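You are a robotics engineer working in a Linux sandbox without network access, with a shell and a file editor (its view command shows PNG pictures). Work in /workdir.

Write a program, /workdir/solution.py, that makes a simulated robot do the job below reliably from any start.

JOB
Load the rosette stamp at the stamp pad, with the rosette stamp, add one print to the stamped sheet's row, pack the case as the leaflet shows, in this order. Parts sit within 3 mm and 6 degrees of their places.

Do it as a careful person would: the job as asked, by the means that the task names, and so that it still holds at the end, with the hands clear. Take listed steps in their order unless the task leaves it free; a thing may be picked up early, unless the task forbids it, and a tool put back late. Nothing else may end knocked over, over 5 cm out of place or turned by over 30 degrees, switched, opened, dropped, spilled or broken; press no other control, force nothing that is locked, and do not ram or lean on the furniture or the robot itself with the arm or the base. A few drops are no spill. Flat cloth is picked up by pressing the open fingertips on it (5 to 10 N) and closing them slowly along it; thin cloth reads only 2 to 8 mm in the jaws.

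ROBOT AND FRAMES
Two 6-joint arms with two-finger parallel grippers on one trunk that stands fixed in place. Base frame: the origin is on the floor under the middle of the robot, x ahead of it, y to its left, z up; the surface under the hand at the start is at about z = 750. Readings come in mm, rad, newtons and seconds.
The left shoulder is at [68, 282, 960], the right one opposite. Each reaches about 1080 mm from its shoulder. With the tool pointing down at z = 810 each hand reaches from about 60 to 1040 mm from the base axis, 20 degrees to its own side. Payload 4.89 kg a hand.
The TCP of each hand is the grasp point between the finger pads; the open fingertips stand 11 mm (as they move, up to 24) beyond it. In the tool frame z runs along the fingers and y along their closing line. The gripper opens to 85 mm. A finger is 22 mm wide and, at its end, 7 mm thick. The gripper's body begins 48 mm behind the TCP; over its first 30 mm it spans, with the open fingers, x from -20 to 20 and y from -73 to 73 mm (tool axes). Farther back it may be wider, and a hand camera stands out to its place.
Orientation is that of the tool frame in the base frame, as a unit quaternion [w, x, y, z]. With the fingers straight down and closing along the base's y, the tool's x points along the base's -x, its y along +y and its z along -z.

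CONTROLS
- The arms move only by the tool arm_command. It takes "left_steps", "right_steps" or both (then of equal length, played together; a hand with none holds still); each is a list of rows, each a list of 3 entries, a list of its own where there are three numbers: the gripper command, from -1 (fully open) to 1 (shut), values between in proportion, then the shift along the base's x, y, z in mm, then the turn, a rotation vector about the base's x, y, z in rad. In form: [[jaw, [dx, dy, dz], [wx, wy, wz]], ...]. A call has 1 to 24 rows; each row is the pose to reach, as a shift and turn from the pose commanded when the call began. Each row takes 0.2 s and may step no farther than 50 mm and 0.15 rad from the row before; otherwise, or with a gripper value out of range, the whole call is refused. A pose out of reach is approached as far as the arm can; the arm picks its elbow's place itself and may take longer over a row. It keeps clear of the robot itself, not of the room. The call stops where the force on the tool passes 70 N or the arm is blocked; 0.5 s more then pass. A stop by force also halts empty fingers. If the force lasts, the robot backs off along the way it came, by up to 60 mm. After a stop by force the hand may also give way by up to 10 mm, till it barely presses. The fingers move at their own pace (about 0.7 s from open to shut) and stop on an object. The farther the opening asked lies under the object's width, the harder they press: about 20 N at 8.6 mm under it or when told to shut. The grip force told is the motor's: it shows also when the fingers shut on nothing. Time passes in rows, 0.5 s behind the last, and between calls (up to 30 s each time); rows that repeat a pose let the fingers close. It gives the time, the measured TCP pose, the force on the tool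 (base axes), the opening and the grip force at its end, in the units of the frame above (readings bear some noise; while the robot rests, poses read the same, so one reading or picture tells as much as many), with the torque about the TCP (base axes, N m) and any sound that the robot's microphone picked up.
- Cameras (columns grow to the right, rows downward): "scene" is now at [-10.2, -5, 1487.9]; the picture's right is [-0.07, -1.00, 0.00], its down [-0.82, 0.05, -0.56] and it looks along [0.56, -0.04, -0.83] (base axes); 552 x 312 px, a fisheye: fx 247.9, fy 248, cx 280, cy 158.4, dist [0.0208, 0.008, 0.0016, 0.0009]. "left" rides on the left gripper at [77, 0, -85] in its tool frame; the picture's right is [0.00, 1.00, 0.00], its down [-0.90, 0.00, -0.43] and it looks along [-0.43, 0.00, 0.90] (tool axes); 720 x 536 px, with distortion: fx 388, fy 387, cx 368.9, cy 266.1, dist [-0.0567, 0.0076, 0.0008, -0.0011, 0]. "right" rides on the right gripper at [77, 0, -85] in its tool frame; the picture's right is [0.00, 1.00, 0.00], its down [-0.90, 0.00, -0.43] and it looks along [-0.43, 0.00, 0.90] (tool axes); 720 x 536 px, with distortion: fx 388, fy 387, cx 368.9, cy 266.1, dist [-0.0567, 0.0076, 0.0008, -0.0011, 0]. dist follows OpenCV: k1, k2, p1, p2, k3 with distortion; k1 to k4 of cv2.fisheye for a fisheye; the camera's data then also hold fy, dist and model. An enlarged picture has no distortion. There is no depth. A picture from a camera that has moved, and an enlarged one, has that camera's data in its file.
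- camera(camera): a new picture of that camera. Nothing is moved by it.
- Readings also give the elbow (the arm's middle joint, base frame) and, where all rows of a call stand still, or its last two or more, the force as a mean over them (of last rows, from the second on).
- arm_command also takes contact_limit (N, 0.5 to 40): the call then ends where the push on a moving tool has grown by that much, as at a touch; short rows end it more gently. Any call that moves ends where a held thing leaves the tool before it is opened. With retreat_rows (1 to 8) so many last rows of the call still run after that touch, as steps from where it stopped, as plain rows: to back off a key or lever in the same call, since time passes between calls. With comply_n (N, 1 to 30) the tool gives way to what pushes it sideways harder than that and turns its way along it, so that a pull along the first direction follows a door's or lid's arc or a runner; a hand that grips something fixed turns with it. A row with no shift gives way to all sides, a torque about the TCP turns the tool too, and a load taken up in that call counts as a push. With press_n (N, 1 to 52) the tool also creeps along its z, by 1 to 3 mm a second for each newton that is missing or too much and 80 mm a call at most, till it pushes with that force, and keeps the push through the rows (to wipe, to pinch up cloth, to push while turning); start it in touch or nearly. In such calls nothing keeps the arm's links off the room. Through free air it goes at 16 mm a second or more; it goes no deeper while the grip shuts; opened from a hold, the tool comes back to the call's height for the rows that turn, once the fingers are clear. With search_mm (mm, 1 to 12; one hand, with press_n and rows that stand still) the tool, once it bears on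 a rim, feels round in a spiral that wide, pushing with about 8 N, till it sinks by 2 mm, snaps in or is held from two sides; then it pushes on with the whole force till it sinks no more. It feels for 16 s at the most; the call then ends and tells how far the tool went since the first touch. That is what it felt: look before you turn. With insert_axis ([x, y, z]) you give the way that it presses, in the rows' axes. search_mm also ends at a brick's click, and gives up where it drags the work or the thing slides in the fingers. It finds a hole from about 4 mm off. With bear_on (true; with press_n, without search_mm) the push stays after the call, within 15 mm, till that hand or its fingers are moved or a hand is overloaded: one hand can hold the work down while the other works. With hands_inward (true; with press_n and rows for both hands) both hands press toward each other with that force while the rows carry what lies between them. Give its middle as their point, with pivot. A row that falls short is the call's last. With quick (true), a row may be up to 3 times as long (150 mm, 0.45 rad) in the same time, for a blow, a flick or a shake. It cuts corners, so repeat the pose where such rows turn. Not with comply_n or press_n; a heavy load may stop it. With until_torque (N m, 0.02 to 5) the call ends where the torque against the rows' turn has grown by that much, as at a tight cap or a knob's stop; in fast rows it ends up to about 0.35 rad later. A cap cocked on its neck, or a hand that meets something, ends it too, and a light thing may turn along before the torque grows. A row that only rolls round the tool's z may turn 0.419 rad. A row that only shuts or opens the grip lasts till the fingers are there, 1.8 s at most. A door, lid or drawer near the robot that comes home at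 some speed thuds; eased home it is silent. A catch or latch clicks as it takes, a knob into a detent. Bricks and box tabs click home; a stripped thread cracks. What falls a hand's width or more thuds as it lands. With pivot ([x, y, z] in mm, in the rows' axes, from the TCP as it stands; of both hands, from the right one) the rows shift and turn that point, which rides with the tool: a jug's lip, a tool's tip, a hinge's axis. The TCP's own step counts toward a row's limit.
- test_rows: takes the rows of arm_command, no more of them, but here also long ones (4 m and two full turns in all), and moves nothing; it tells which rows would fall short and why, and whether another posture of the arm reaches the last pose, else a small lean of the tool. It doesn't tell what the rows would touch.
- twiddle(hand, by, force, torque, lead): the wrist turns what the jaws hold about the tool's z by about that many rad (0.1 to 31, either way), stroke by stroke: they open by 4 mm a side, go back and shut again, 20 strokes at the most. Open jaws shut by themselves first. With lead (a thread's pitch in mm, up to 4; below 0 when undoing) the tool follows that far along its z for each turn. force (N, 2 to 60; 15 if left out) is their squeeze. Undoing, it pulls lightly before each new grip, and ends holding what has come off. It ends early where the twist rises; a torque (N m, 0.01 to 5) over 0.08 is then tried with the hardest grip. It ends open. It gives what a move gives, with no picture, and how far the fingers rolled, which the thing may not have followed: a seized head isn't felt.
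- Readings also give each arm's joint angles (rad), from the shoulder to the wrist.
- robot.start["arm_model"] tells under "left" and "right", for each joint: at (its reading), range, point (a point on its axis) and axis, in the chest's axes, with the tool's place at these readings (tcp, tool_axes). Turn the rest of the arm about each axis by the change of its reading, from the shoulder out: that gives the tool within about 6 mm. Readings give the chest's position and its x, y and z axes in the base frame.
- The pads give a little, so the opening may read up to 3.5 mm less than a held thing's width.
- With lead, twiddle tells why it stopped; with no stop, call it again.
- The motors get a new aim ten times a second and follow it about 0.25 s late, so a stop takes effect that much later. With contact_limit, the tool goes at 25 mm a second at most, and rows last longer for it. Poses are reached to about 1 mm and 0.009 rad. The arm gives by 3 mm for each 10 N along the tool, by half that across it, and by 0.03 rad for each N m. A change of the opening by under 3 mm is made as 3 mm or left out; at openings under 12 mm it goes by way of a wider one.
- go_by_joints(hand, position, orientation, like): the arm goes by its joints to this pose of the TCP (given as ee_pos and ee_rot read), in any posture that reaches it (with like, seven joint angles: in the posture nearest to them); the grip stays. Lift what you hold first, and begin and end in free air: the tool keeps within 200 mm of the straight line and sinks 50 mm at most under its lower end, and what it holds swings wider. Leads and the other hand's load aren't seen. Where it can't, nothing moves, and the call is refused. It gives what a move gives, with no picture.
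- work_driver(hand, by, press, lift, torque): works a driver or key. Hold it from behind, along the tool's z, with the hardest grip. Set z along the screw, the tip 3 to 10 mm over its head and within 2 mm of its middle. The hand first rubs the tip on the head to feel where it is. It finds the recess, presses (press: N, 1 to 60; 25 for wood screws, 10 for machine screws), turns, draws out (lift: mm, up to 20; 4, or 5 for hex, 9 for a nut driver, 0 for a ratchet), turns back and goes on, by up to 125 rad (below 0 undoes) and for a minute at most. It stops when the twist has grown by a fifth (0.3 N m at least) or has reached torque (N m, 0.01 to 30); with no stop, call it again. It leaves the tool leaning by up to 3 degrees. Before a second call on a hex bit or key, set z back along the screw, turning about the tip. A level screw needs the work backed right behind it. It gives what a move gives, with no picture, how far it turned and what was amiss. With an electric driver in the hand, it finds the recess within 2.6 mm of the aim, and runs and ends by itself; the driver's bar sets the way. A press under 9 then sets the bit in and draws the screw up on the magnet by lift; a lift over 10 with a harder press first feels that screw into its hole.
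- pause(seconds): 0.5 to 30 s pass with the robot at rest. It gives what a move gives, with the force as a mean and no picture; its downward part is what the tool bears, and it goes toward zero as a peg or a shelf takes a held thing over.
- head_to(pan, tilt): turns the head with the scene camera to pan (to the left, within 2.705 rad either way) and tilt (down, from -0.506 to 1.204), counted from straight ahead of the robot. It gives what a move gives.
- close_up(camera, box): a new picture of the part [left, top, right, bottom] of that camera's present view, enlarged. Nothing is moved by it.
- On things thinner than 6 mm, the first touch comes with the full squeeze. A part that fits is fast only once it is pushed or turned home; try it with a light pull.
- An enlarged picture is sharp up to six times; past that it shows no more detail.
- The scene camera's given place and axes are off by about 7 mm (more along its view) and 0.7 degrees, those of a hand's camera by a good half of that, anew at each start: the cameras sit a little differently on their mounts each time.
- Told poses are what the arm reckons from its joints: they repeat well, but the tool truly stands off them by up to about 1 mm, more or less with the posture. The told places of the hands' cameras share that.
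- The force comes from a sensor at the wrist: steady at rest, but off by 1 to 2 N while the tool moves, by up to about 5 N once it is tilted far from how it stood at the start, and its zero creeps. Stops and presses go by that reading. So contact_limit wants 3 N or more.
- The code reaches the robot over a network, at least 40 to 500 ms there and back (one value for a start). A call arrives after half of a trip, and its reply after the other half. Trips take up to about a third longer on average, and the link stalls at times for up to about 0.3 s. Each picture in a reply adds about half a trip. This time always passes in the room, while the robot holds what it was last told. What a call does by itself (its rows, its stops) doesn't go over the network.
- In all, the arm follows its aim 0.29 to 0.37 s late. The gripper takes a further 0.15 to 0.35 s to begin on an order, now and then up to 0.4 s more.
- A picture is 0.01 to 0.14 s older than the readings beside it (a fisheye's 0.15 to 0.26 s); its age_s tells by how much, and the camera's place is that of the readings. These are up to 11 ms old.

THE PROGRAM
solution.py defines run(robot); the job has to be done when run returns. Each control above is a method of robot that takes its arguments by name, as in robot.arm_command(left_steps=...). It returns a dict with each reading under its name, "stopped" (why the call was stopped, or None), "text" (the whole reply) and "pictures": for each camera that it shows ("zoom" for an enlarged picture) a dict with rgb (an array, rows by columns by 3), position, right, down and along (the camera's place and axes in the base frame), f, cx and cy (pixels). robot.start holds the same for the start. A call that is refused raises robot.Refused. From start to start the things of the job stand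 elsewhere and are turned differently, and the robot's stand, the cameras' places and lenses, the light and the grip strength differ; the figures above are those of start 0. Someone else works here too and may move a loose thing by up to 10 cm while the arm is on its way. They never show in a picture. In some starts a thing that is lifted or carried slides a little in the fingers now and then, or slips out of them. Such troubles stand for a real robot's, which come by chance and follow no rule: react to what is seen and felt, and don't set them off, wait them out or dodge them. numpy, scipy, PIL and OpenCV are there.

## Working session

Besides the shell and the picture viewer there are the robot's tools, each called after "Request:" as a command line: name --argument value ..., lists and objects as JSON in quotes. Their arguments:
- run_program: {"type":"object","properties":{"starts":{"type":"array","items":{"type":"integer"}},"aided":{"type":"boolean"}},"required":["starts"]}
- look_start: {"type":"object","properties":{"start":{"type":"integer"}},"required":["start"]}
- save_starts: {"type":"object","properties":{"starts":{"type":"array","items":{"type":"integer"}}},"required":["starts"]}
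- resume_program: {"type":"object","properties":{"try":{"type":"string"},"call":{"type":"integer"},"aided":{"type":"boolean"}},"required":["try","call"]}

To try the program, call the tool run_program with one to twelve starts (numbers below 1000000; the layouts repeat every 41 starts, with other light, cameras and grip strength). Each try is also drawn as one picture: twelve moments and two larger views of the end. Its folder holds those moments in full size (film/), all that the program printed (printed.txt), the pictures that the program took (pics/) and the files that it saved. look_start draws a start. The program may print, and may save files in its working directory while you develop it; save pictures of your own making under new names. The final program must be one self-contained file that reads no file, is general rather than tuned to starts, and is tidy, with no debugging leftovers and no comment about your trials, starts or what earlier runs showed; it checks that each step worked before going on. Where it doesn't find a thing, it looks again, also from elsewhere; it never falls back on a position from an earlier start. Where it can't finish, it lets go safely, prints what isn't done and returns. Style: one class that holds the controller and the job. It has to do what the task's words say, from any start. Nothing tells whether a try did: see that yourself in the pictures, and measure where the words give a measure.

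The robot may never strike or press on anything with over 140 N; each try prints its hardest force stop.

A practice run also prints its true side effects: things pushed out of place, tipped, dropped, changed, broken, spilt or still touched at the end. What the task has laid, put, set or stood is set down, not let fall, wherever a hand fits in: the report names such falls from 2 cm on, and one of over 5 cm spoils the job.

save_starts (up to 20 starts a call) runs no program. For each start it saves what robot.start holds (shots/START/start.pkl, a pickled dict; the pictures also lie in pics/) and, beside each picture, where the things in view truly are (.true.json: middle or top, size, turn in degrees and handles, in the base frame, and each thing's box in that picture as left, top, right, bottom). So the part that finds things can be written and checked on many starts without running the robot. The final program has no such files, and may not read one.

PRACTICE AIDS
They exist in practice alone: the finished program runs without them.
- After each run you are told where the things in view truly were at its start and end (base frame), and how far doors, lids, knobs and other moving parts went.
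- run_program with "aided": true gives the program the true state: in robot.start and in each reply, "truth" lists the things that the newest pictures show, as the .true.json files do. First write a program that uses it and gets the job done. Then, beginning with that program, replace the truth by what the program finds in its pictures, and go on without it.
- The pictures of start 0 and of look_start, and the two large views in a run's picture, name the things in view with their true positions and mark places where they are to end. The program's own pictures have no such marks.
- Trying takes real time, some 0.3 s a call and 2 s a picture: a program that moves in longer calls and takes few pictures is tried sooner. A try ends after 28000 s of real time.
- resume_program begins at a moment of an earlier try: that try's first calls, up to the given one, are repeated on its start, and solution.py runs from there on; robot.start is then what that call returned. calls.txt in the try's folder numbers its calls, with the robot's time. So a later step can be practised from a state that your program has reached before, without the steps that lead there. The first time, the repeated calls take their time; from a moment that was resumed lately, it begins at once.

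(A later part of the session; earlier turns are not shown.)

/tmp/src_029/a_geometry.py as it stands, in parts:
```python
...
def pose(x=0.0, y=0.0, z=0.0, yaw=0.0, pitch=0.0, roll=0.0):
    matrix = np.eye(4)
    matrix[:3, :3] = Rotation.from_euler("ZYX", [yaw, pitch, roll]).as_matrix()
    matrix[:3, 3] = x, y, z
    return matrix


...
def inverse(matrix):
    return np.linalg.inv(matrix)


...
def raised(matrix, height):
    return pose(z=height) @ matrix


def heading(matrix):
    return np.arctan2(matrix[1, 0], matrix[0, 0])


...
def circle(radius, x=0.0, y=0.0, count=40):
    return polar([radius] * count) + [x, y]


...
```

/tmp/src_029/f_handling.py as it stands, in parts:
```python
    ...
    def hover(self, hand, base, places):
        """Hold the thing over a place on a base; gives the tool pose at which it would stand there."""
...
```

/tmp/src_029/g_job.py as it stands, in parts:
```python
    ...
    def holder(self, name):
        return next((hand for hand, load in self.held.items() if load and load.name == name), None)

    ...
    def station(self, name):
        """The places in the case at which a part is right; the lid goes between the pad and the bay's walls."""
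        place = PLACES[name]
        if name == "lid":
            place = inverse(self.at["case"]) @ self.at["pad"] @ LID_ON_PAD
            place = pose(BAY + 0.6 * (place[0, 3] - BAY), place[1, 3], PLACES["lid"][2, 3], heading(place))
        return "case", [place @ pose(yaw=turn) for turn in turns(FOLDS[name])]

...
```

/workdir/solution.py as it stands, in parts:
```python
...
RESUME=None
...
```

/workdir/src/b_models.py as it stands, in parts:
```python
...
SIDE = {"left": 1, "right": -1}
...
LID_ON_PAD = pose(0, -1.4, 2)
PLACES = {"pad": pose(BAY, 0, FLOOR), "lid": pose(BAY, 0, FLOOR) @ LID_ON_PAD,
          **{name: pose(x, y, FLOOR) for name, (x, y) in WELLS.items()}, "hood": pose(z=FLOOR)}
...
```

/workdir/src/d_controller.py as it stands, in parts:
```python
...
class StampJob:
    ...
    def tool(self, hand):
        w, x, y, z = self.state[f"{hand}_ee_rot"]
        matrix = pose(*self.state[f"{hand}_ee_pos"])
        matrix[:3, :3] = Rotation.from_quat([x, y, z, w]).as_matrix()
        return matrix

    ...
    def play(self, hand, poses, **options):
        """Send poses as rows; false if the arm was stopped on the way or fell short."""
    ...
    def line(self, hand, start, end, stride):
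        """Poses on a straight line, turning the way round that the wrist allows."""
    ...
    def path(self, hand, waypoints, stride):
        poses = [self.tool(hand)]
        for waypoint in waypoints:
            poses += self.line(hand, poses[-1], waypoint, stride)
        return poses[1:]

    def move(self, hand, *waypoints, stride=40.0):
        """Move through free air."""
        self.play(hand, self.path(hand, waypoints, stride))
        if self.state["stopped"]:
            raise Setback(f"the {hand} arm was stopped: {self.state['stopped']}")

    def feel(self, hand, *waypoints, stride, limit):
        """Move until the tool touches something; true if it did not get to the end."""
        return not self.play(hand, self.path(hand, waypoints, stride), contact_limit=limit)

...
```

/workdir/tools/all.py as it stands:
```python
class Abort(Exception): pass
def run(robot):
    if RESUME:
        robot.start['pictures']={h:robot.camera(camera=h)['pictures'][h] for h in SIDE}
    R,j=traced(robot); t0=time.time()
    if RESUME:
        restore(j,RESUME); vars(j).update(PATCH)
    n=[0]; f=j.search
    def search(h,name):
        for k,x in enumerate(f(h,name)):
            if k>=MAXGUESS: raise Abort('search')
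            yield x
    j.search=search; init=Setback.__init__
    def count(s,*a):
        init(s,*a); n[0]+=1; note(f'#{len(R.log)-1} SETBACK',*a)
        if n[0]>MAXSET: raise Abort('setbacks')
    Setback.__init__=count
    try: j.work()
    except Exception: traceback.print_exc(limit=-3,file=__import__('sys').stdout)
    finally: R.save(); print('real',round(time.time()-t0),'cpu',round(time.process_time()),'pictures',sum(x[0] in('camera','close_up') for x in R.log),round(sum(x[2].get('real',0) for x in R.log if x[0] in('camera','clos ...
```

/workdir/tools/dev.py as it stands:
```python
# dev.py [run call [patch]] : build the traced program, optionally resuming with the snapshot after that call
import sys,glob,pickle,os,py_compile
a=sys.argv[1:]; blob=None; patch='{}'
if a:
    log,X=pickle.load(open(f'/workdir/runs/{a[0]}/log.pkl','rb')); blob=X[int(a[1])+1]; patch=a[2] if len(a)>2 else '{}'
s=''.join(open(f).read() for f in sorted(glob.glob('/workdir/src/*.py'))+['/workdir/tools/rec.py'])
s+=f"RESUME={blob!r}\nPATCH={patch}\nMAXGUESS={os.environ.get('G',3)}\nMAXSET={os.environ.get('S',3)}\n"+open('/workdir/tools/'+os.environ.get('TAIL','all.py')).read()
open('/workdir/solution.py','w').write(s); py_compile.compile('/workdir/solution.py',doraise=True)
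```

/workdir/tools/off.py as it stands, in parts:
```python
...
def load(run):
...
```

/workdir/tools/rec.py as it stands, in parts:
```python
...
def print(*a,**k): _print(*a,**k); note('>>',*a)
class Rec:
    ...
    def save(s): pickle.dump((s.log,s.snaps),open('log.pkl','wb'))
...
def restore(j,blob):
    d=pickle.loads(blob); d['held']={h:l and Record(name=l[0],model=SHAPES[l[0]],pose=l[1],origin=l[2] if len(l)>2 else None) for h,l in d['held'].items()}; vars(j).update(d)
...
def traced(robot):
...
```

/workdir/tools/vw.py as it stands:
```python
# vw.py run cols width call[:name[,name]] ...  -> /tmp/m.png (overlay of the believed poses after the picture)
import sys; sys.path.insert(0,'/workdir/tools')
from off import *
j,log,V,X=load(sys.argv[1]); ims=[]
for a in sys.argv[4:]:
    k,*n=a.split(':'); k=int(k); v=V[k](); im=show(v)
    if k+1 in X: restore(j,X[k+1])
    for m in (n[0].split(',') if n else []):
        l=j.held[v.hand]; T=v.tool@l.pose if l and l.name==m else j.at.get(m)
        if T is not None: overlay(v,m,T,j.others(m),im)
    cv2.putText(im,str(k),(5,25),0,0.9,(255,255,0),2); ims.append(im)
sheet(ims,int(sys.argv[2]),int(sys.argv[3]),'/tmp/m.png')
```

```bash
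cd /workdir && cat > /tmp/l1.py <<'E'
import sys; sys.path.insert(0,'/workdir/tools')
from off import *
from multiprocessing import Pool
def one(p):
    run=p.split('/')[-2]
    try: log,X=pickle.load(open(p,'rb'))
    except Exception as e: return []
    out=[]; st={}
    for k,(n,a,r) in enumerate(log):
        if n=='arm_command' and a.get('contact_limit')==4 and k in X:
            d=pickle.loads(X[k]); h='left' if 'left_steps' in a else 'right'; l=d['held'][h]
            if not l or l[0]!='lid' or 'pad' not in d['packed']: continue
            w,x,y,z=r[h+'_ee_rot']; T=pose(*r[h+'_ee_pos']); T[:3,:3]=Rotation.from_quat([x,y,z,w]).as_matrix()
            L=T@l[1]; C=inverse(d['at']['case']@PLACES['lid'])@L; P=inverse(d['at']['pad']@LID_ON_PAD)@L
            if np.abs(C[:2,3]).max()>5: continue
            g=inverse(l[1])
            out.append((run,k,h,np.sign(g[0,3]),np.sign(g[0,0]),*C[:3,3],np.degrees(heading(C)),*P[:2,3],np.degrees(heading(P)),g[2,3],g[0,3],g[1,3],np.degrees(heading(d['at']['case']))))
    return out
if __name__=='__main__':
    R=sum(Pool(8).map(one,sorted(glob.glob('/workdir/runs/02[1-9]_*/log.pkl'))),[])
    pickle.dump(R,open('/tmp/l1.pkl','wb')); print(len(R))
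E
nproc; time python3 /tmp/l1.py; python3 - <<'E'
import pickle
log,X=pickle.load(open('/workdir/runs/029_start141/log.pkl','rb'))
for k in (148,156): print(log[k][2]['text'][:900]); print(log[k][2]['stopped'])
E
```

```text
2
292
time: 301.9
left_ee_pos: [591.9, -245.2, 788.0]
left_ee_rot: [-0.001, 0.709, 0.705, -0.002]
left_ft_force: [0.1, 0.3, 1.8]
left_moment: [-0.05, 0.03, 0.01]
left_opening: 63.2
left_gripper_force: 39.4
left_joint angles: [0.737, 1.07, 0.0, 0.85, 1.918, 1.567, -0.84]
left_elbow: [331.0, 163.9, 1164.1]
right_ee_pos: [330.2, -659.4, 1049.6]
right_ee_rot: [-0.002, -0.002, 1.0, 0.002]
right_ft_force: [-0.4, -0.1, 0.4]
right_moment: [0.03, -0.05, 0.0]
right_opening: 85.1
right_gripper_force: 0.1
right_joint angles: [-1.105, -0.361, 0.0, 2.1, 1.735, 1.573, -1.108]
right_elbow: [-0.9, -282.9, 1358.0]
left joints allow a turn about the tool's z of: [2.094, -3.84]
chest position: [0.1, -0.1, 960.0]
chest axes: [[1.0, 0.0, 0.0], [0.0, 1.0, 0.0], [0.0, 0.0, 1.0]]
head pan, tilt: [0.0, 0.813]
stopped in row 14 (left hand): the force on the tool changed by as much as was asked; the commanded pose now li
stopped in row 14 (left hand): the force on the tool changed by as much as was asked; the commanded pose now lies on the row's line, as far along as the tool got
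time: 315.7
left_ee_pos: [592.1, -244.3, 794.5]
left_ee_rot: [-0.004, 0.711, 0.703, 0.002]
left_ft_force: [0.9, 0.1, 0.8]
left_moment: [-0.03, 0.1, 0.0]
left_opening: 63.2
left_gripper_force: 39.5
left_joint angles: [0.738, 1.066, 0.0, 0.838, 1.897, 1.574, -0.845]
left_elbow: [330.0, 163.9, 1165.1]
right_ee_pos: [330.2, -659.4, 1049.5]
right_ee_rot: [-0.002, -0.002, 1.0, 0.002]
right_ft_force: [-0.4, 0.0, 0.4]
right_moment: [0.0, -0.06, 0.0]
right_opening: 85.1
right_gripper_force: 0.0
right_joint angles: [-1.105, -0.361, 0.0, 2.1, 1.735, 1.573, -1.108]
right_elbow: [-0.9, -282.9, 1358.0]
left joints allow a turn about the tool's z of: [2.094, -3.84]
chest position: [0.1, -0.1, 960.0]
chest axes: [[1.0, 0.0, 0.0], [0.0, 1.0, 0.0], [0.0, 0.0, 1.0]]
head pan, tilt: [0.0, 0.813]
stopped in row 8 (left hand): the force on the tool changed by as much as was asked; the commanded pose now lies 
stopped in row 8 (left hand): the force on the tool changed by as much as was asked; the commanded pose now lies on the row's line, as far along as the tool got
real	0m6.629s
user	0m6.433s
sys	0m4.602s
```

```bash
cd /workdir && python3 -c "import matplotlib; print(matplotlib.__version__)"; cat > /tmp/l2.py <<'E'
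import pickle,numpy as np,cv2
R=pickle.load(open('/tmp/l1.pkl','rb'))
A=np.array([r[3:] for r in R],float)  # end, dir, cx,cy,cz,cyaw, px,py,pyaw, gz,gx,gy,caseyaw
def plot(xs,ys,title,s=70,sy=None):
    sy=sy or s
    im=np.full((440,440,3),255,np.uint8)
    for k in range(-3,4):
        cv2.line(im,(220+k*s,0),(220+k*s,440),(220,220,220) if k else (120,120,120)); cv2.line(im,(0,220+k*sy),(440,220+k*sy),(220,220,220) if k else (120,120,120))
    for x,y,z in zip(xs,ys,A[:,4]):
        c=(0,170,0) if z<2.7 else (0,160,255) if z<3.9 else (0,0,255) if z<8 else (255,0,0)
        cv2.circle(im,(int(220+x*s),int(220-y*sy)),3,c,-1)
    cv2.putText(im,title,(5,15),0,0.5,(0,0,0),1); return im
cv2.imwrite('/tmp/m.png',np.vstack([np.hstack([plot(A[:,2],A[:,3],'case x,y'),plot(A[:,6],A[:,7],'pad x,y'),plot(A[:,2]*A[:,0],A[:,5],'case x*end, yaw')])]))
for e in (1,-1):
    m=A[:,0]==e; print(e,m.sum(),(A[m,4]<2.7).mean())
print(np.histogram(A[:,4],np.arange(-2,15))) 
for nm,m in (('ok',A[:,4]<2.7),('mid',(A[:,4]>2.7)&(A[:,4]<3.9)),('deck',(A[:,4]>3.9)&(A[:,4]<8)),('pad',A[:,4]>8)):
    print(nm,m.sum(),A[m].mean(0).round(2),A[m].std(0).round(2))
E
python3 /tmp/l2.py
```

```text
1 240 0.2375
-1 52 0.3269230769230769
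(array([ 0,  4, 44, 21, 16, 24, 68, 45, 12,  0,  0,  1,  3, 33, 16,  5]), array([-2, -1,  0,  1,  2,  3,  4,  5,  6,  7,  8,  9, 10, 11, 12, 13, 14]))
ok 74 [ 5.400e-01 -5.900e-01  6.000e-02  4.900e-01  8.300e-01 -8.000e-02
 -1.500e-01  3.900e-01 -6.000e-02  2.567e+01  2.807e+01 -1.000e-02
 -7.618e+01] [ 0.84  0.8   0.57  0.61  0.62  0.29  0.48  0.46  0.21  0.42 43.59  0.26
 52.11]
mid 33 [ 3.900e-01 -4.500e-01  1.400e-01  3.400e-01  3.280e+00 -1.000e-02
  6.000e-02  2.000e-01  1.000e-02  2.563e+01  2.025e+01  1.400e-01
 -8.667e+01] [ 0.92  0.89  0.64  0.62  0.37  0.29  0.53  0.53  0.18  0.57 47.83  0.33
 30.16]
deck 127 [ 6.900e-01 -3.900e-01  4.000e-01  1.100e-01  5.010e+00  6.000e-02
  1.300e-01  3.000e-02  0.000e+00  2.552e+01  3.552e+01  8.000e-02
 -9.285e+01] [ 0.73  0.92  0.71  0.66  0.66  0.28  0.64  0.63  0.2   0.42 37.7   0.31
  7.37]
pad 58 [ 8.300e-01 -3.000e-02 -4.400e-01  2.100e-01  1.179e+01  1.000e-01
 -5.900e-01  1.700e-01  5.000e-02  2.534e+01  4.258e+01  1.300e-01
 -9.259e+01] [ 0.56  1.    0.84  0.81  0.76  0.68  0.89  0.8   0.67  0.47 29.1   0.22
  3.91]Traceback (most recent call last):
  File "<string>", line 1, in <module>
    import matplotlib; print(matplotlib.__version__)
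    ^^^^^^^^^^^^^^^^^
ModuleNotFoundError: No module named 'matplotlib'
```

View /tmp/m.png

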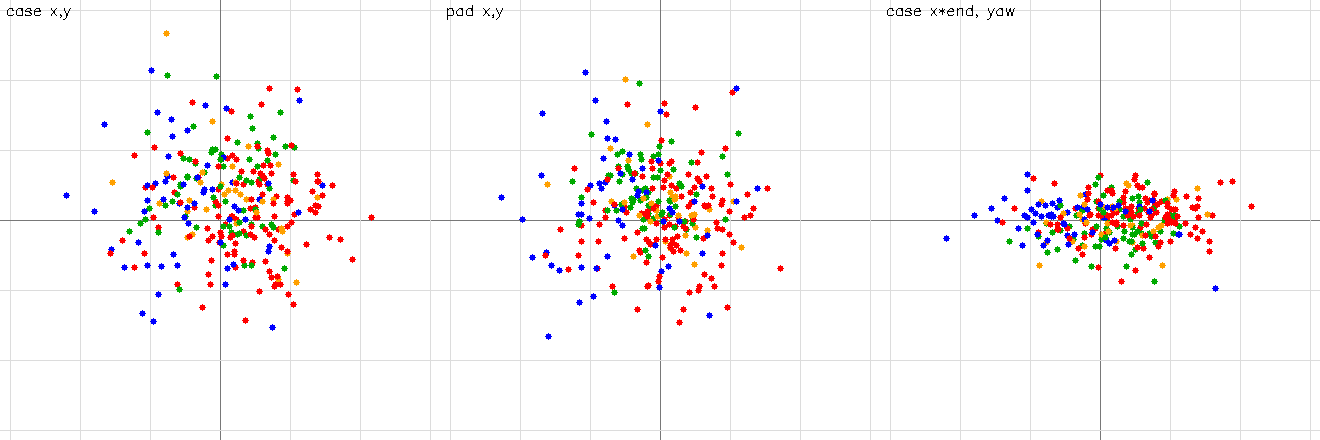

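```bash
cd /workdir && python3 tools/vw.py 029_start141 2 760 136 138 140 146 && cp /tmp/m.png /tmp/m1.png && grep -n "exam lid\|exam pad" runs/029_start146/trace.txt | head
```

```text
10:#43 t91 exam lid True [778.9 209.8 751.2 | -80.7 t0.0] 0.98 true [778.0, 210.0] 752.0 -81.0 t0
16:#58 t126 exam pad True [779.9 210.3 749.8 | -80.9 t0.0] 0.98 true [779.0, 211.0] 750.0 -81.0 t0
42:#121 t251 exam pad True [538.3 -10.8 749.3 | 23.0 t0.0] 0.94 true [538.0, -10.0] 750.0 23.0 t0
48:#136 t289 exam pad True [600.8 -377.4 756.6 | 91.6 t0.0] 0.94 true [601.0, -377.0] 756.0 92.0 t0
51:#139 t297 exam lid True [540.0 139.7 749.2 | 22.4 t0.0] 1.00 true [539.0, 141.0] 750.0 23.0 t0
57:#155 t335 exam lid True [602.3 -377.4 758.6 | 91.4 t0.0] 1.00 true [603.0, -377.0] 758.0 91.0 t0
```

View /tmp/m1.png

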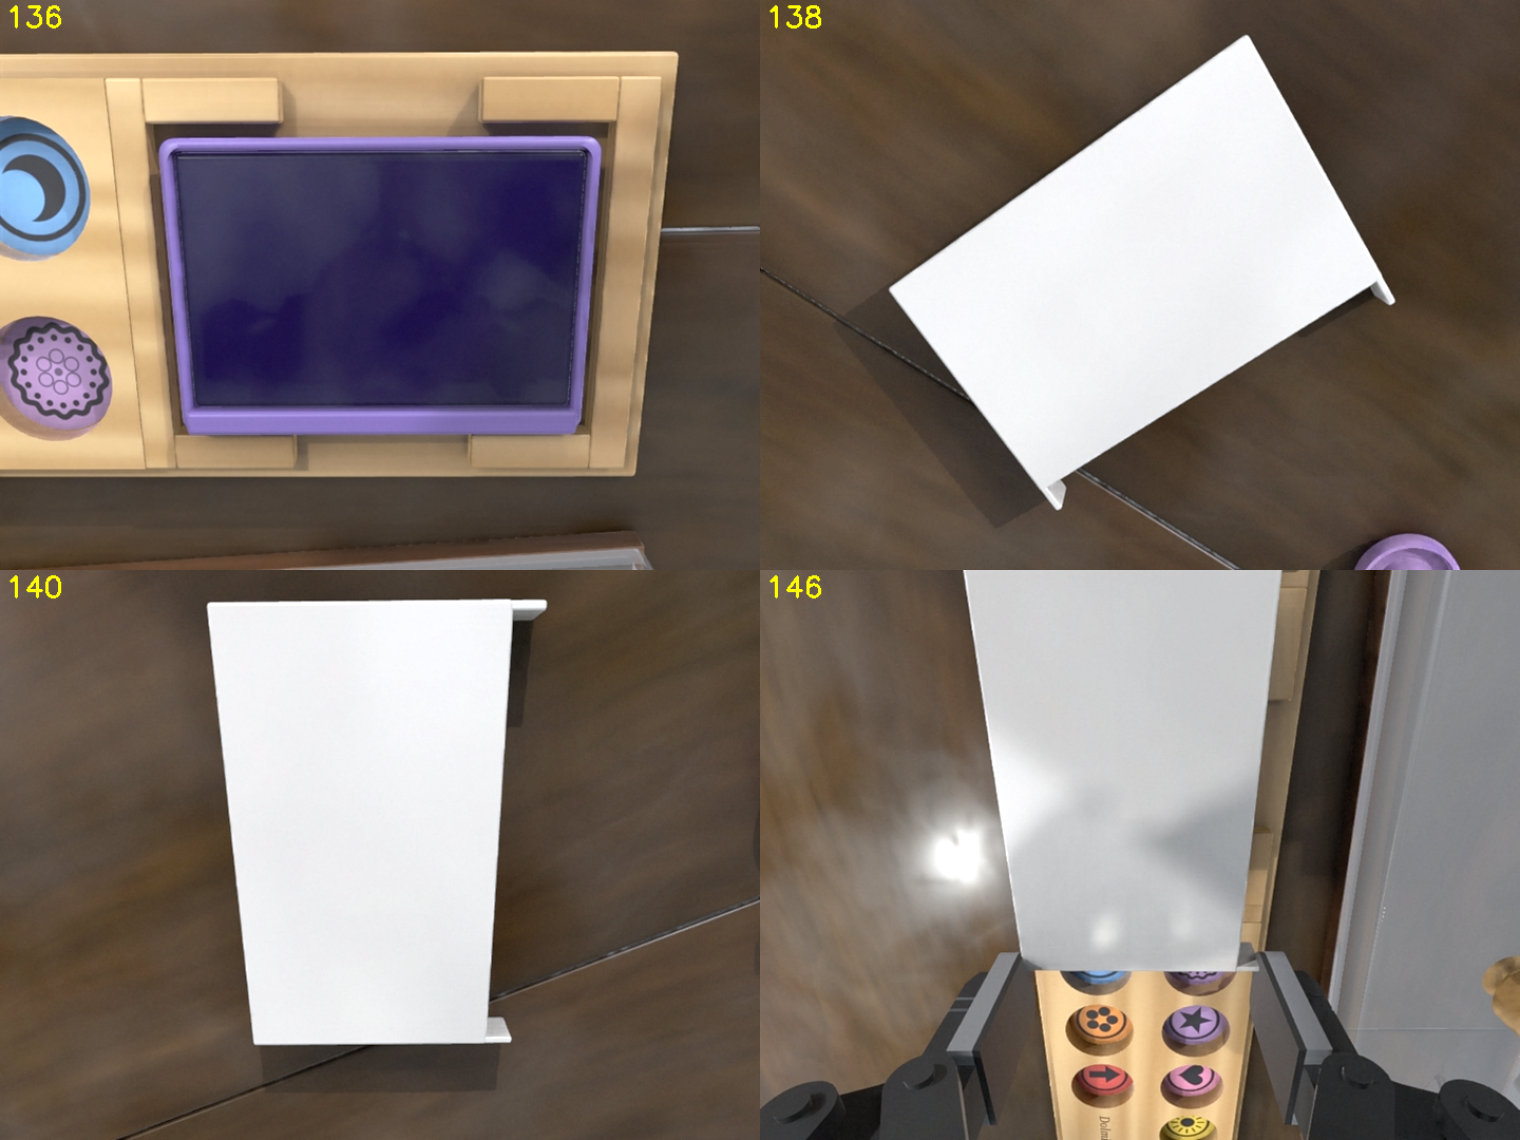

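```bash
cd /workdir && cat > /tmp/l3.py <<'E'
import pickle,numpy as np,cv2
np.set_printoptions(precision=2,suppress=True,linewidth=200)
R=pickle.load(open('/tmp/l1.pkl','rb'))
A=np.array([r[3:] for r in R],float)  # end, dir, cx,cy,cz,cyaw, px,py,pyaw, gz,gx,gy,caseyaw
m=(A[:,4]>2.7)&(A[:,4]<8)
print('corr z vs grip z',np.polyfit(A[m,9],A[m,4],1),np.corrcoef(A[m,9],A[m,4])[0,1])
fx=np.abs(A[:,10])-11+A[:,6]*A[:,0]   # finger inner edge in pad frame
fy=A[:,7]+A[:,0]*45*np.radians(A[:,8])  # rear finger rel nominal
tip=A[:,4]+2+A[:,9]-18.2
s=70
def plot(xs,ys,title):
    im=np.full((560,560,3),255,np.uint8)
    for k in range(-4,5):
        cv2.line(im,(280+k*s,0),(280+k*s,560),(220,220,220) if k else (120,120,120)); cv2.line(im,(0,280+k*s),(560,280+k*s),(220,220,220) if k else (120,120,120))
    for x,y,z in zip(xs,ys,A[:,4]):
        if z>8: continue
        c=(0,170,0) if z<1.6 else (170,170,0) if z<2.7 else (0,160,255) if z<3.9 else (0,0,255)
        cv2.circle(im,(int(280+x*s),int(280-y*s)),3,c,-1)
    cv2.putText(im,title,(5,15),0,0.5,(0,0,0),1); return im
cv2.imwrite('/tmp/m.png',np.hstack([plot(fx-40.5,fy,'finger x-40.5, y'),plot(fy,tip-12,'y, tip z-12'),plot(fx-40.5,tip-12,'x, tip z-12')]))
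for lo in np.arange(-1.5,2,0.4):
    k=(fy>=lo)&(fy<lo+.4)&(A[:,4]<8); print(round(lo,1),k.sum(),(A[k,4]<2.7).mean().round(2) if k.any() else '')
E
python3 /tmp/l3.py
```

```text
corr z vs grip z [-0.65 21.18] -0.3178050270356407
-1.5 5 0.0
-1.1 11 0.09
-0.7 23 0.09
-0.3 58 0.28
0.1 78 0.38
0.5 40 0.45
0.9 9 0.56
1.3 5 0.4
1.7 4 0.0
```

View /tmp/m.png

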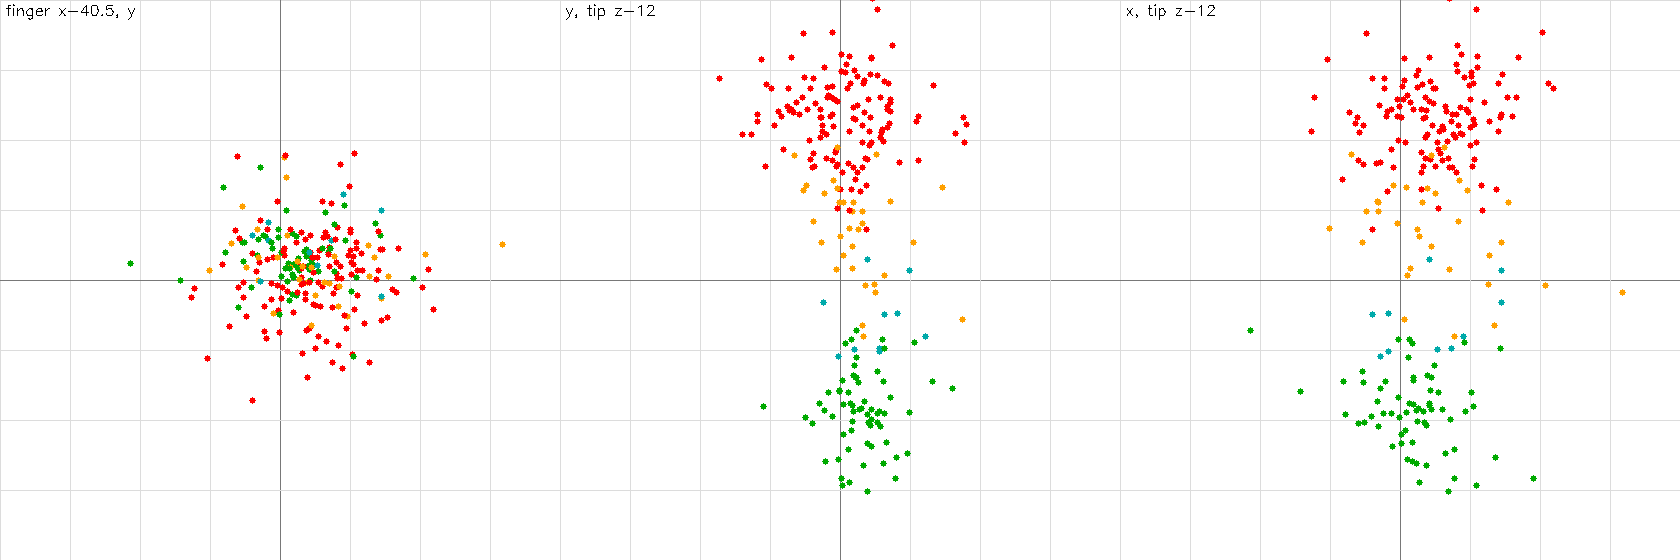

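```bash
cd /workdir && cat > tools/exp_lid.py <<'E'
def run(robot):
    robot.start['pictures']={h:robot.camera(camera=h)['pictures'][h] for h in SIDE}
    R,j=traced(robot); restore(j,RESUME)
    h=j.holder('lid')
    def wrench():
        j.play(h,[j.tool(h)]*4); return np.array(j.state[h+'_ft_force']),np.array(j.state[h+'_moment'])
    try:
      for y in (0,1.0,2.0,-1.0):
        seat=j.hover(h,*j.station('lid')); C=j.at['case'][:3,:3]
        j.move(h,raised(seat,25),raised(seat,14),stride=6)
        for x in (0,0.7,1.4,-0.5):
            aim=pose(*(C@[x,y,0]))@seat
            j.move(h,raised(aim,14),stride=3); F0,M0=wrench()
            hit=j.feel(h,raised(aim,13),raised(aim,-1),stride=1.05,limit=4); T=j.tool(h)
            j.move(h,raised(T,-1.0),stride=1); F,M=wrench(); F=C.T@(F-F0); M=C.T@(M-M0)*1000
            L=inverse(j.at['case']@PLACES['lid'])@T@j.held[h].pose
            g=inverse(j.held[h].pose)[:3,3]
            print(x,y,'at',L[:3,3],'F',F,'contact in lid',np.array([-M[1]/F[2],M[0]/F[2]])+g[:2],'M',M)
            j.move(h,raised(aim,14),stride=3)
    except Exception: traceback.print_exc(limit=-3,file=__import__('sys').stdout)
    R.save()
E
TAIL=exp_lid.py python3 tools/dev.py 029_start141 144; sed -n 143,147p runs/029_start141/calls.txt | cut -c1-150
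```

```text
143 291.0 s arm_command
144 295.5 s arm_command
145 295.6 s camera
146 295.9 s close_up
147 298.5 s arm_command
```

Request:
resume_program --try "029_start141" --call 144 --aided true

```text
start 141: the program ran to its end; ended at 485 s after 114 calls; force stops 0; side effects: pad lid is still touched; picture: runs/030_start141/film.png
truly, at the start (base frame, mm): rosette stamp middle [911.0, 178.0, 763.0], turned -109.0 degrees; stamp pad middle [795.0, 246.0, 757.0], turned -88.0 degrees; stamped sheet middle [772.0, 9.0, 750.0], its own corners [[624.0, 115.0, 750.0], [623.0, -95.0, 750.0], [920.0, -96.0, 750.0], [921.0, 114.0, 750.0]], 100% lying open; stamp case middle [593.0, -261.0, 756.0], turned -91.0 degrees; stamp pad lid middle [794.0, 246.0, 758.0], turned -88.0 degrees; star stamp middle [723.0, 224.0, 763.0], turned -58.0 degrees; heart stamp middle [871.0, -186.0, 767.0], turned -68.0 degrees; sun stamp middle [863.0, -232.0, 767.0], turned -104.0 degrees; moon stamp middle [861.0, -273.0, 767.0], turned -75.0 degrees; flower stamp middle [829.0, -183.0, 767.0], turned -68.0 degrees; arrow stamp middle [815.0, -268.0, 767.0], turned -85.0 degrees; clear hood middle [710.0, -255.0, 778.0], turned -87.0 degrees; leaf stamp middle [818.0, -230.0, 767.0], turned -71.0 degrees; drop stamp middle [813.0, -312.0, 767.0], turned -119.0 degrees; picture stamp tray middle [842.0, -250.0, 756.0], turned -97.0 degrees; invoice middle [705.0, -475.0, 750.0], its own corners [[596.0, -407.0, 750.0], [604.0, -555.0, 750.0], [814.0, -544.0, 750.0], [806.0, -396.0, 750.0]], 100% lying open
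truly, at the end (base frame, mm): stamp pad middle [593.0, -192.0, 763.0], turned -91.0 degrees; stamped sheet middle [772.0, 9.0, 750.0], its own corners [[624.0, 115.0, 750.0], [623.0, -95.0, 750.0], [920.0, -96.0, 750.0], [921.0, 114.0, 750.0]], 100% lying open; stamp case middle [593.0, -261.0, 756.0], turned -91.0 degrees; stamp pad lid middle [592.0, -193.0, 781.0], turned -91.0 degrees; clear hood middle [710.0, -255.0, 778.0], turned -87.0 degrees; picture stamp tray middle [842.0, -250.0, 756.0], turned -97.0 degrees; invoice middle [705.0, -475.0, 750.0], its own corners [[596.0, -407.0, 750.0], [604.0, -555.0, 750.0], [814.0, -544.0, 750.0], [806.0, -396.0, 750.0]], 100% lying open; tick stamp middle [856.0, -319.0, 767.0], turned -98.0 degrees; red ink pad lid middle [894.0, -445.0, 764.0], turned to -0.0 degrees (shut 0.0, open 125.0); hinged ink pad middle [895.0, -445.0, 756.0], turned -86.0 degrees; rocker blotter middle [630.0, -665.0, 778.0], turned -84.0 degrees; phrase stamp middle [730.0, -635.0, 794.0], turned -95.0 degrees; phrase stamp wheel middle [730.0, -639.0, 762.0], turned to 0.0 degrees (shut 0.0, open 270.0)
truly, parts that move: red ink pad lid turns from 0 (shut) to 125 (open) degrees: -0 at the start, -0 to -0 on the way, -0 at the end; phrase stamp wheel turns from 0 (shut) to 270 (open) degrees: 0 at the start, 0 to 0 on the way, 0 at the end; pre-inked stamp top slides from 0 (shut) to 8 (open) mm: -0 at the start, -0 to -0 on the way, -0 at the end
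0 0 at [0.26 0.67 3.03] F [0.4 0.4 2.9] contact in lid [30.6  24.17] M [ 69.3   60.79 -20.03]
0.7 0 at [ 0.58  0.62 -0.01] F [ 0.5  -0.19  4.6 ] contact in lid [18.93  2.08] M [  8.31 150.1   30.  ]
1.4 0 at [0.81 0.71 2.72] F [-0.1 -0.   2.9] contact in lid [ 51.83 -23.86] M [-69.99  -0.8   20.03]
-0.5 0 at [-0.31 -0.37  0.29] F [0.2 0.  4.9] contact in lid [ 41.63 -24.33] M [-120.55   48.63   30.06]
0 1.0 at [-0.11  0.99  2.7 ] F [0.49 0.81 2.7 ] contact in lid [ 11.67 -70.71] M [-191.2   107.89   10.1 ]
0.7 1.0 at [ 0.5  -0.08  2.58] F [ 0.11 -0.7   3.4 ] contact in lid [33.79 17.57] M [59.34 60.66 19.97]
1.4 1.0 at [1.67 0.51 4.85] F [ 0.51 -0.49  2.1 ] contact in lid [-48.69  27.58] M [ 57.67 210.65   9.97]
-0.5 1.0 at [-0.67  0.84  2.31] F [ 0.2 -0.1  3.6] contact in lid [ 40.83 -27.78] M [-100.42   38.89   30.05]
0 2.0 at [0.12 1.8  2.46] F [ 0.11 -0.6   3.1 ] contact in lid [44.04 -3.21] M [-10.21  19.89  20.01]
0.7 2.0 at [0.59 1.58 2.63] F [0.5  0.31 2.8 ] contact in lid [ 25.96 -46.62] M [-130.75   68.58   10.07]
1.4 2.0 at [1.5  1.98 2.39] F [0.19 0.7  2.9 ] contact in lid [ 37.27 -55.24] M [-160.42   38.26   20.08]
-0.5 2.0 at [-0.1   2.81  5.28] F [-0.79 -0.81  3.5 ] contact in lid [72.75 51.75] M [180.88 -78.04  29.9 ]
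0 -1.0 at [-0.25 -1.04  0.43] F [ 0.1 -0.2  4.9] contact in lid [ 37.11 -22.44] M [-110.63   58.84  -19.96]
0.7 -1.0 at [ 0.79 -1.09  1.46] F [ 0.81 -0.49  3.4 ] contact in lid [-10.02  28.93] M [ 97.89 201.04   9.98]
1.4 -1.0 at [ 1.18 -0.22  1.81] F [0.5  0.41 3.1 ] contact in lid [ 13.97 -32.49] M [-101.15  108.94   20.04]
-0.5 -1.0 at [-0.24 -1.43  0.03] F [-0.5   0.09  5.2 ] contact in lid [ 55.15 -24.8 ] M [-129.67  -31.37   20.04]
```

```bash
cd /workdir && cat > /tmp/l4.py <<'E'
import pickle,numpy as np
np.set_printoptions(precision=2,suppress=True,linewidth=200)
R=pickle.load(open('/tmp/l1.pkl','rb'))
# only the first 6 attempts of each run (later ones may have moved the pad)
cnt={}; K=[]
for r in R:
    cnt[r[0]]=cnt.get(r[0],0)+1
    if cnt[r[0]]<=6: K.append(r)
A=np.array([r[3:] for r in K],float)
for e in (1,-1):
  print('end',e)
  for lo in np.arange(-2,2,0.4):
    k=(A[:,0]==e)&(A[:,6]>=lo)&(A[:,6]<lo+.4)
    if k.any(): print(' px',round(lo,1),k.sum(),'pad catch',(A[k,4]>8).mean().round(2))
k0=A[:,7]>0.2
for lo in np.arange(-2,2,0.4):
    k=k0&(A[:,2]*A[:,0]>=lo)&(A[:,2]*A[:,0]<lo+.4)&(A[:,4]<8)
    if k.any(): print(' cx*end',round(lo,1),k.sum(),'5 catch',(A[k,4]>3.9).mean().round(2))
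for lo in np.arange(-2,2,0.4):
    k=(A[:,7]>=lo)&(A[:,7]<lo+.4)&(A[:,4]<8)
    if k.any(): print(' py',round(lo,1),k.sum(),'5 catch',(A[k,4]>3.9).mean().round(2),'3 catch',((A[k,4]>2.7)&(A[k,4]<3.9)).mean().round(2),'2 catch',((A[k,4]>1.6)&(A[k,4]<2.7)).mean().round(2))
E
python3 /tmp/l4.py
```

```text
end 1
 px -1.6 1 pad catch 0.0
 px -1.2 10 pad catch 0.2
 px -0.8 24 pad catch 0.17
 px -0.4 49 pad catch 0.0
 px -0.0 36 pad catch 0.0
 px 0.4 19 pad catch 0.0
 px 0.8 8 pad catch 0.0
end -1
 px -1.2 1 pad catch 0.0
 px -0.8 4 pad catch 0.0
 px -0.4 5 pad catch 0.0
 px -0.0 8 pad catch 0.0
 px 0.4 4 pad catch 0.0
 px 0.8 3 pad catch 0.0
 cx*end -1.6 1 5 catch 1.0
 cx*end -1.2 2 5 catch 0.0
 cx*end -0.8 8 5 catch 0.0
 cx*end -0.4 13 5 catch 0.15
 cx*end -0.0 14 5 catch 0.29
 cx*end 0.4 27 5 catch 0.33
 cx*end 0.8 8 5 catch 0.5
 cx*end 1.2 2 5 catch 1.0
 py -1.2 6 5 catch 1.0 3 catch 0.0 2 catch 0.0
 py -0.8 13 5 catch 0.54 3 catch 0.31 2 catch 0.0
 py -0.4 38 5 catch 0.58 3 catch 0.16 2 catch 0.05
 py -0.0 60 5 catch 0.42 3 catch 0.2 2 catch 0.0
 py 0.4 30 5 catch 0.3 3 catch 0.03 2 catch 0.13
 py 0.8 15 5 catch 0.33 3 catch 0.13 2 catch 0.07
 py 1.2 2 5 catch 0.0 3 catch 0.0 2 catch 0.5
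 py 1.6 1 5 catch 0.0 3 catch 0.0 2 catch 0.0
```

```bash
cd /workdir && cat > tools/exp_lid.py <<'E'
def run(robot):
    robot.start['pictures']={h:robot.camera(camera=h)['pictures'][h] for h in SIDE}
    R,j=traced(robot); restore(j,RESUME)
    h=j.holder('lid')
    def wrench():
        j.play(h,[j.tool(h)]*4); return np.array(j.state[h+'_ft_force']),np.array(j.state[h+'_moment'])
    try:
      seat=j.hover(h,*j.station('lid')); C=j.at['case'][:3,:3]
      j.move(h,raised(seat,25),raised(seat,14),stride=6)
      e=0.3
      for x,yb in ((0,1.3),(0,1.3),(0.5,1.3),(1,1.3),(1.4,1.3),(1.8,1.3),(0,1.3),(-0.5,1.3),(-1,1.3),(-1.4,1.3),(-1.8,1.3),(0,1.8),(0,2.2),(0,2.6)):
            way=[(e,yb,13),(e,yb,8),(x,yb,7),(x,yb,3.3),(x,-0.2,3),(x,-0.2,-2.5)]
            way=[pose(*(C@w))@seat for w in way]
            j.move(h,raised(way[0],1),stride=3); F0,M0=wrench()
            hit=j.feel(h,*way,stride=1.05,limit=4); T=j.tool(h)
            j.move(h,raised(T,-1.0),stride=1); F,M=wrench(); F=C.T@(F-F0); M=C.T@(M-M0)*1000
            L=inverse(j.at['case']@PLACES['lid'])@T@j.held[h].pose
            g=inverse(j.held[h].pose)[:3,3]
            print(x,yb,'at',L[:3,3],'F',F,'contact in lid',np.array([-M[1]/F[2],M[0]/F[2]])+g[:2])
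            j.move(h,way[2],way[1],way[0],stride=1.5)
    except Exception: traceback.print_exc(limit=-3,file=__import__('sys').stdout)
    R.save()
E
TAIL=exp_lid.py python3 tools/dev.py 029_start141 144
```

```text
(no output)
```

Request:
resume_program --try "029_start141" --call 144 --aided true

```text
start 141: the program ran to its end; ended at 467 s after 90 calls; force stops 0; side effects: pad lid is still touched; picture: runs/031_start141/film.png
truly, at the start (base frame, mm): rosette stamp middle [911.0, 178.0, 763.0], turned -109.0 degrees; stamp pad middle [795.0, 246.0, 757.0], turned -88.0 degrees; stamped sheet middle [772.0, 9.0, 750.0], its own corners [[624.0, 115.0, 750.0], [623.0, -95.0, 750.0], [920.0, -96.0, 750.0], [921.0, 114.0, 750.0]], 100% lying open; stamp case middle [593.0, -261.0, 756.0], turned -91.0 degrees; stamp pad lid middle [794.0, 246.0, 758.0], turned -88.0 degrees; star stamp middle [723.0, 224.0, 763.0], turned -58.0 degrees; heart stamp middle [871.0, -186.0, 767.0], turned -68.0 degrees; sun stamp middle [863.0, -232.0, 767.0], turned -104.0 degrees; moon stamp middle [861.0, -273.0, 767.0], turned -75.0 degrees; flower stamp middle [829.0, -183.0, 767.0], turned -68.0 degrees; arrow stamp middle [815.0, -268.0, 767.0], turned -85.0 degrees; clear hood middle [710.0, -255.0, 778.0], turned -87.0 degrees; leaf stamp middle [818.0, -230.0, 767.0], turned -71.0 degrees; drop stamp middle [813.0, -312.0, 767.0], turned -119.0 degrees; picture stamp tray middle [842.0, -250.0, 756.0], turned -97.0 degrees; invoice middle [705.0, -475.0, 750.0], its own corners [[596.0, -407.0, 750.0], [604.0, -555.0, 750.0], [814.0, -544.0, 750.0], [806.0, -396.0, 750.0]], 100% lying open
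truly, at the end (base frame, mm): stamp pad middle [594.0, -193.0, 763.0], turned -91.0 degrees; stamped sheet middle [772.0, 9.0, 750.0], its own corners [[624.0, 115.0, 750.0], [623.0, -95.0, 750.0], [920.0, -96.0, 750.0], [921.0, 114.0, 750.0]], 100% lying open; stamp case middle [593.0, -261.0, 756.0], turned -91.0 degrees; stamp pad lid middle [595.0, -193.0, 777.0], turned -91.0 degrees; clear hood middle [710.0, -255.0, 778.0], turned -87.0 degrees; picture stamp tray middle [842.0, -250.0, 756.0], turned -97.0 degrees; invoice middle [705.0, -475.0, 750.0], its own corners [[596.0, -407.0, 750.0], [604.0, -555.0, 750.0], [814.0, -544.0, 750.0], [806.0, -396.0, 750.0]], 100% lying open; tick stamp middle [856.0, -319.0, 767.0], turned -98.0 degrees; red ink pad lid middle [894.0, -445.0, 764.0], turned to -0.0 degrees (shut 0.0, open 125.0); hinged ink pad middle [895.0, -445.0, 756.0], turned -86.0 degrees; rocker blotter middle [630.0, -665.0, 778.0], turned -84.0 degrees; phrase stamp middle [730.0, -635.0, 794.0], turned -95.0 degrees; phrase stamp wheel middle [730.0, -639.0, 762.0], turned to 0.0 degrees (shut 0.0, open 270.0); pre-inked stamp top middle [815.0, -635.0, 796.0], slid to -0.0 (shut 0.0, open 8.0); pre-inked stamp middle [815.0, -635.0, 765.0], turned -82.0 degrees
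truly, parts that move: red ink pad lid turns from 0 (shut) to 125 (open) degrees: -0 at the start, -0 to -0 on the way, -0 at the end; phrase stamp wheel turns from 0 (shut) to 270 (open) degrees: 0 at the start, 0 to 0 on the way, 0 at the end; pre-inked stamp top slides from 0 (shut) to 8 (open) mm: -0 at the start, -0 to -0 on the way, -0 at the end
0 1.3 at [-0.05 -0.28  0.12] F [ 0.3 -0.2  4. ] contact in lid [26.65 -5.02]
0 1.3 at [ 0.28  0.04 -0.05] F [-0.3 -0.1  3.4] contact in lid [51.52  6.16]
0.5 1.3 at [-0.03 -0.46  0.29] F [0.2 0.5 3.6] contact in lid [ 35.08 -13.8 ]
1 1.3 at [ 0.98 -0.67  2.69] F [-0.09 -0.6   0.3 ] contact in lid [ 47.69 333.57]
1.4 1.3 at [1.8  0.68 5.31] F [-0.   0.3  2.8] contact in lid [ 51.92 -28.29]
1.8 1.3 at [-0.7   0.88 11.31] F [ 0.91 -0.39  5.7 ] contact in lid [30.59 -5.23]
0 1.3 at [ 0.33  1.78 11.24] F [-1.2  -0.41 -0.2 ] contact in lid [-796.89 -310.42]
-0.5 1.3 at [-0.09 -0.33  0.31] F [ 0.71 -0.49  3.7 ] contact in lid [19.09  5.3 ]
-1 1.3 at [-1.7  -0.25  3.03] F [0.7  0.51 2.4 ] contact in lid [-43.86 -34.18]
-1.4 1.3 at [-1.64  0.65  1.71] F [0.3 0.1 2.8] contact in lid [-19.76  -7.7 ]
-1.8 1.3 at [-1.86  0.6   2.42] F [0.5  0.31 2.9 ] contact in lid [ 27.89 -37.93]
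0 1.8 at [-0.35  0.46  2.42] F [0.39 0.6  2.7 ] contact in lid [ 29.93 -48.13]
0 2.2 at [-0.28 -0.44  0.29] F [-0.4  0.4  3.7] contact in lid [ 65.45 -29.29]
0 2.6 at [0.3  2.81 5.16] F [2.2  0.13 6.5 ] contact in lid [23.73 13.8 ]
```

```bash
cd /workdir; python3 tools/vw.py 029_start145 3 520 292:case 294 296 298 302 304 && tail -n +128 runs/029_start145/trace.txt | cut -c1-170 | head -30
```

```text
#285 t674 exam lid True [589.0 239.9 750.5 | -28.9 t0.0] 1.00 true [589.0, 240.0] 750.0 -29.0 t0
#285 t674 grip lid ('left', [0.0, -0.0, 0.0], [52.0, 0.0, 25.0])
#287 t679  still lid True [589.4 239.9 750.4 | -28.9 t0.0] 1.00 true [589.0, 240.0] 750.0 -29.0 t0
#292 t693  still case False [638.4 -201.8 750.1 | -97.8 t0.0] 0.40 true [638.0, -181.0] 750.0 -97.0 t0
#294 t699 exam case False guess [638.4 -201.8 750.1 | -97.8 t0.0] 0.43 true [638.0, -181.0] 750.0 -97.0 t0
#298 t708 exam case False guess [683.4 -159.8 750.0 | -75.0 t0.0] 0.19 true [638.0, -181.0] 750.0 -97.0 t0
#300 t714 exam case False guess [644.4 -30.8 750.0 | 110.0 t0.0] 0.21 true [638.0, -181.0] 750.0 -97.0 t0
#304 t725 exam case False guess [601.0 -63.0 750.0 | 155.0 t0.0] 0.15 true [638.0, -181.0] 750.0 -97.0 t0
#306 t728 exam case False guess [592.0 -99.0 750.0 | 175.0 t0.0] 0.13 true [638.0, -181.0] 750.0 -97.0 t0
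#310 t740 exam case False guess [646.0 -181.0 750.0 | -110.0 t0.0] 0.16 true [638.0, -181.0] 750.0 -97.0 t0
#312 t743 exam case False guess [649.0 -46.0 750.0 | 110.0 t0.0] 0.19 true [638.0, -181.0] 750.0 -97.0 t0
#316 t757 exam case False guess [476.0 -237.0 750.0 | -15.0 t0.0] 0.18 true [638.0, -181.0] 750.0 -97.0 t0
#318 SETBACK the case is nowhere to be seen
>> Trying again: the case is nowhere to be seen.
#320 t768  still case False [638.4 -201.8 750.1 | -97.8 t0.0] 0.42 true [638.0, -181.0] 750.0 -97.0 t0
#322 t774 exam case False guess [638.4 -201.8 750.1 | -97.8 t0.0] 0.44 true [638.0, -181.0] 750.0 -97.0 t0
#326 t783 exam case False guess [683.4 -159.8 750.0 | -75.0 t0.0] 0.16 true [638.0, -181.0] 750.0 -97.0 t0
#328 t788 exam case False guess [644.4 -30.8 750.0 | 110.0 t0.0] 0.19 true [638.0, -181.0] 750.0 -97.0 t0
#332 t800 exam case False guess [601.0 -60.0 750.0 | 155.0 t0.0] 0.15 true [638.0, -181.0] 750.0 -97.0 t0
#334 t803 exam case False guess [592.0 -96.0 750.0 | 175.0 t0.0] 0.16 true [638.0, -181.0] 750.0 -97.0 t0
#338 t814 exam case False guess [646.0 -181.0 750.0 | -110.0 t0.0] 0.17 true [638.0, -181.0] 750.0 -97.0 t0
#340 t818 exam case False guess [649.0 -46.0 750.0 | 110.0 t0.0] 0.23 true [638.0, -181.0] 750.0 -97.0 t0
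#344 t831 exam case False guess [476.0 -234.0 750.0 | -15.0 t0.0] 0.20 true [638.0, -181.0] 750.0 -97.0 t0
#346 SETBACK the case is nowhere to be seen
>> Trying again: the case is nowhere to be seen.
#347 DROP lid  [617.4 -162.3 823.3 | -90.8 t1.9]
#349 SETBACK the lid slipped out of the fingers
>> Trying again: the lid slipped out of the fingers.
#352 t856 exam lid False guess [617.2 -162.6 750.0 | -90.8 t0.0] 0.18 true [612.0, -160.0] 750.0 -41.0 t8
#356 t866 exam lid True [612.5 -161.2 756.8 | -41.6 t8.2] 0.99 true [612.0, -160.0] 750.0 -41.0 t8
```

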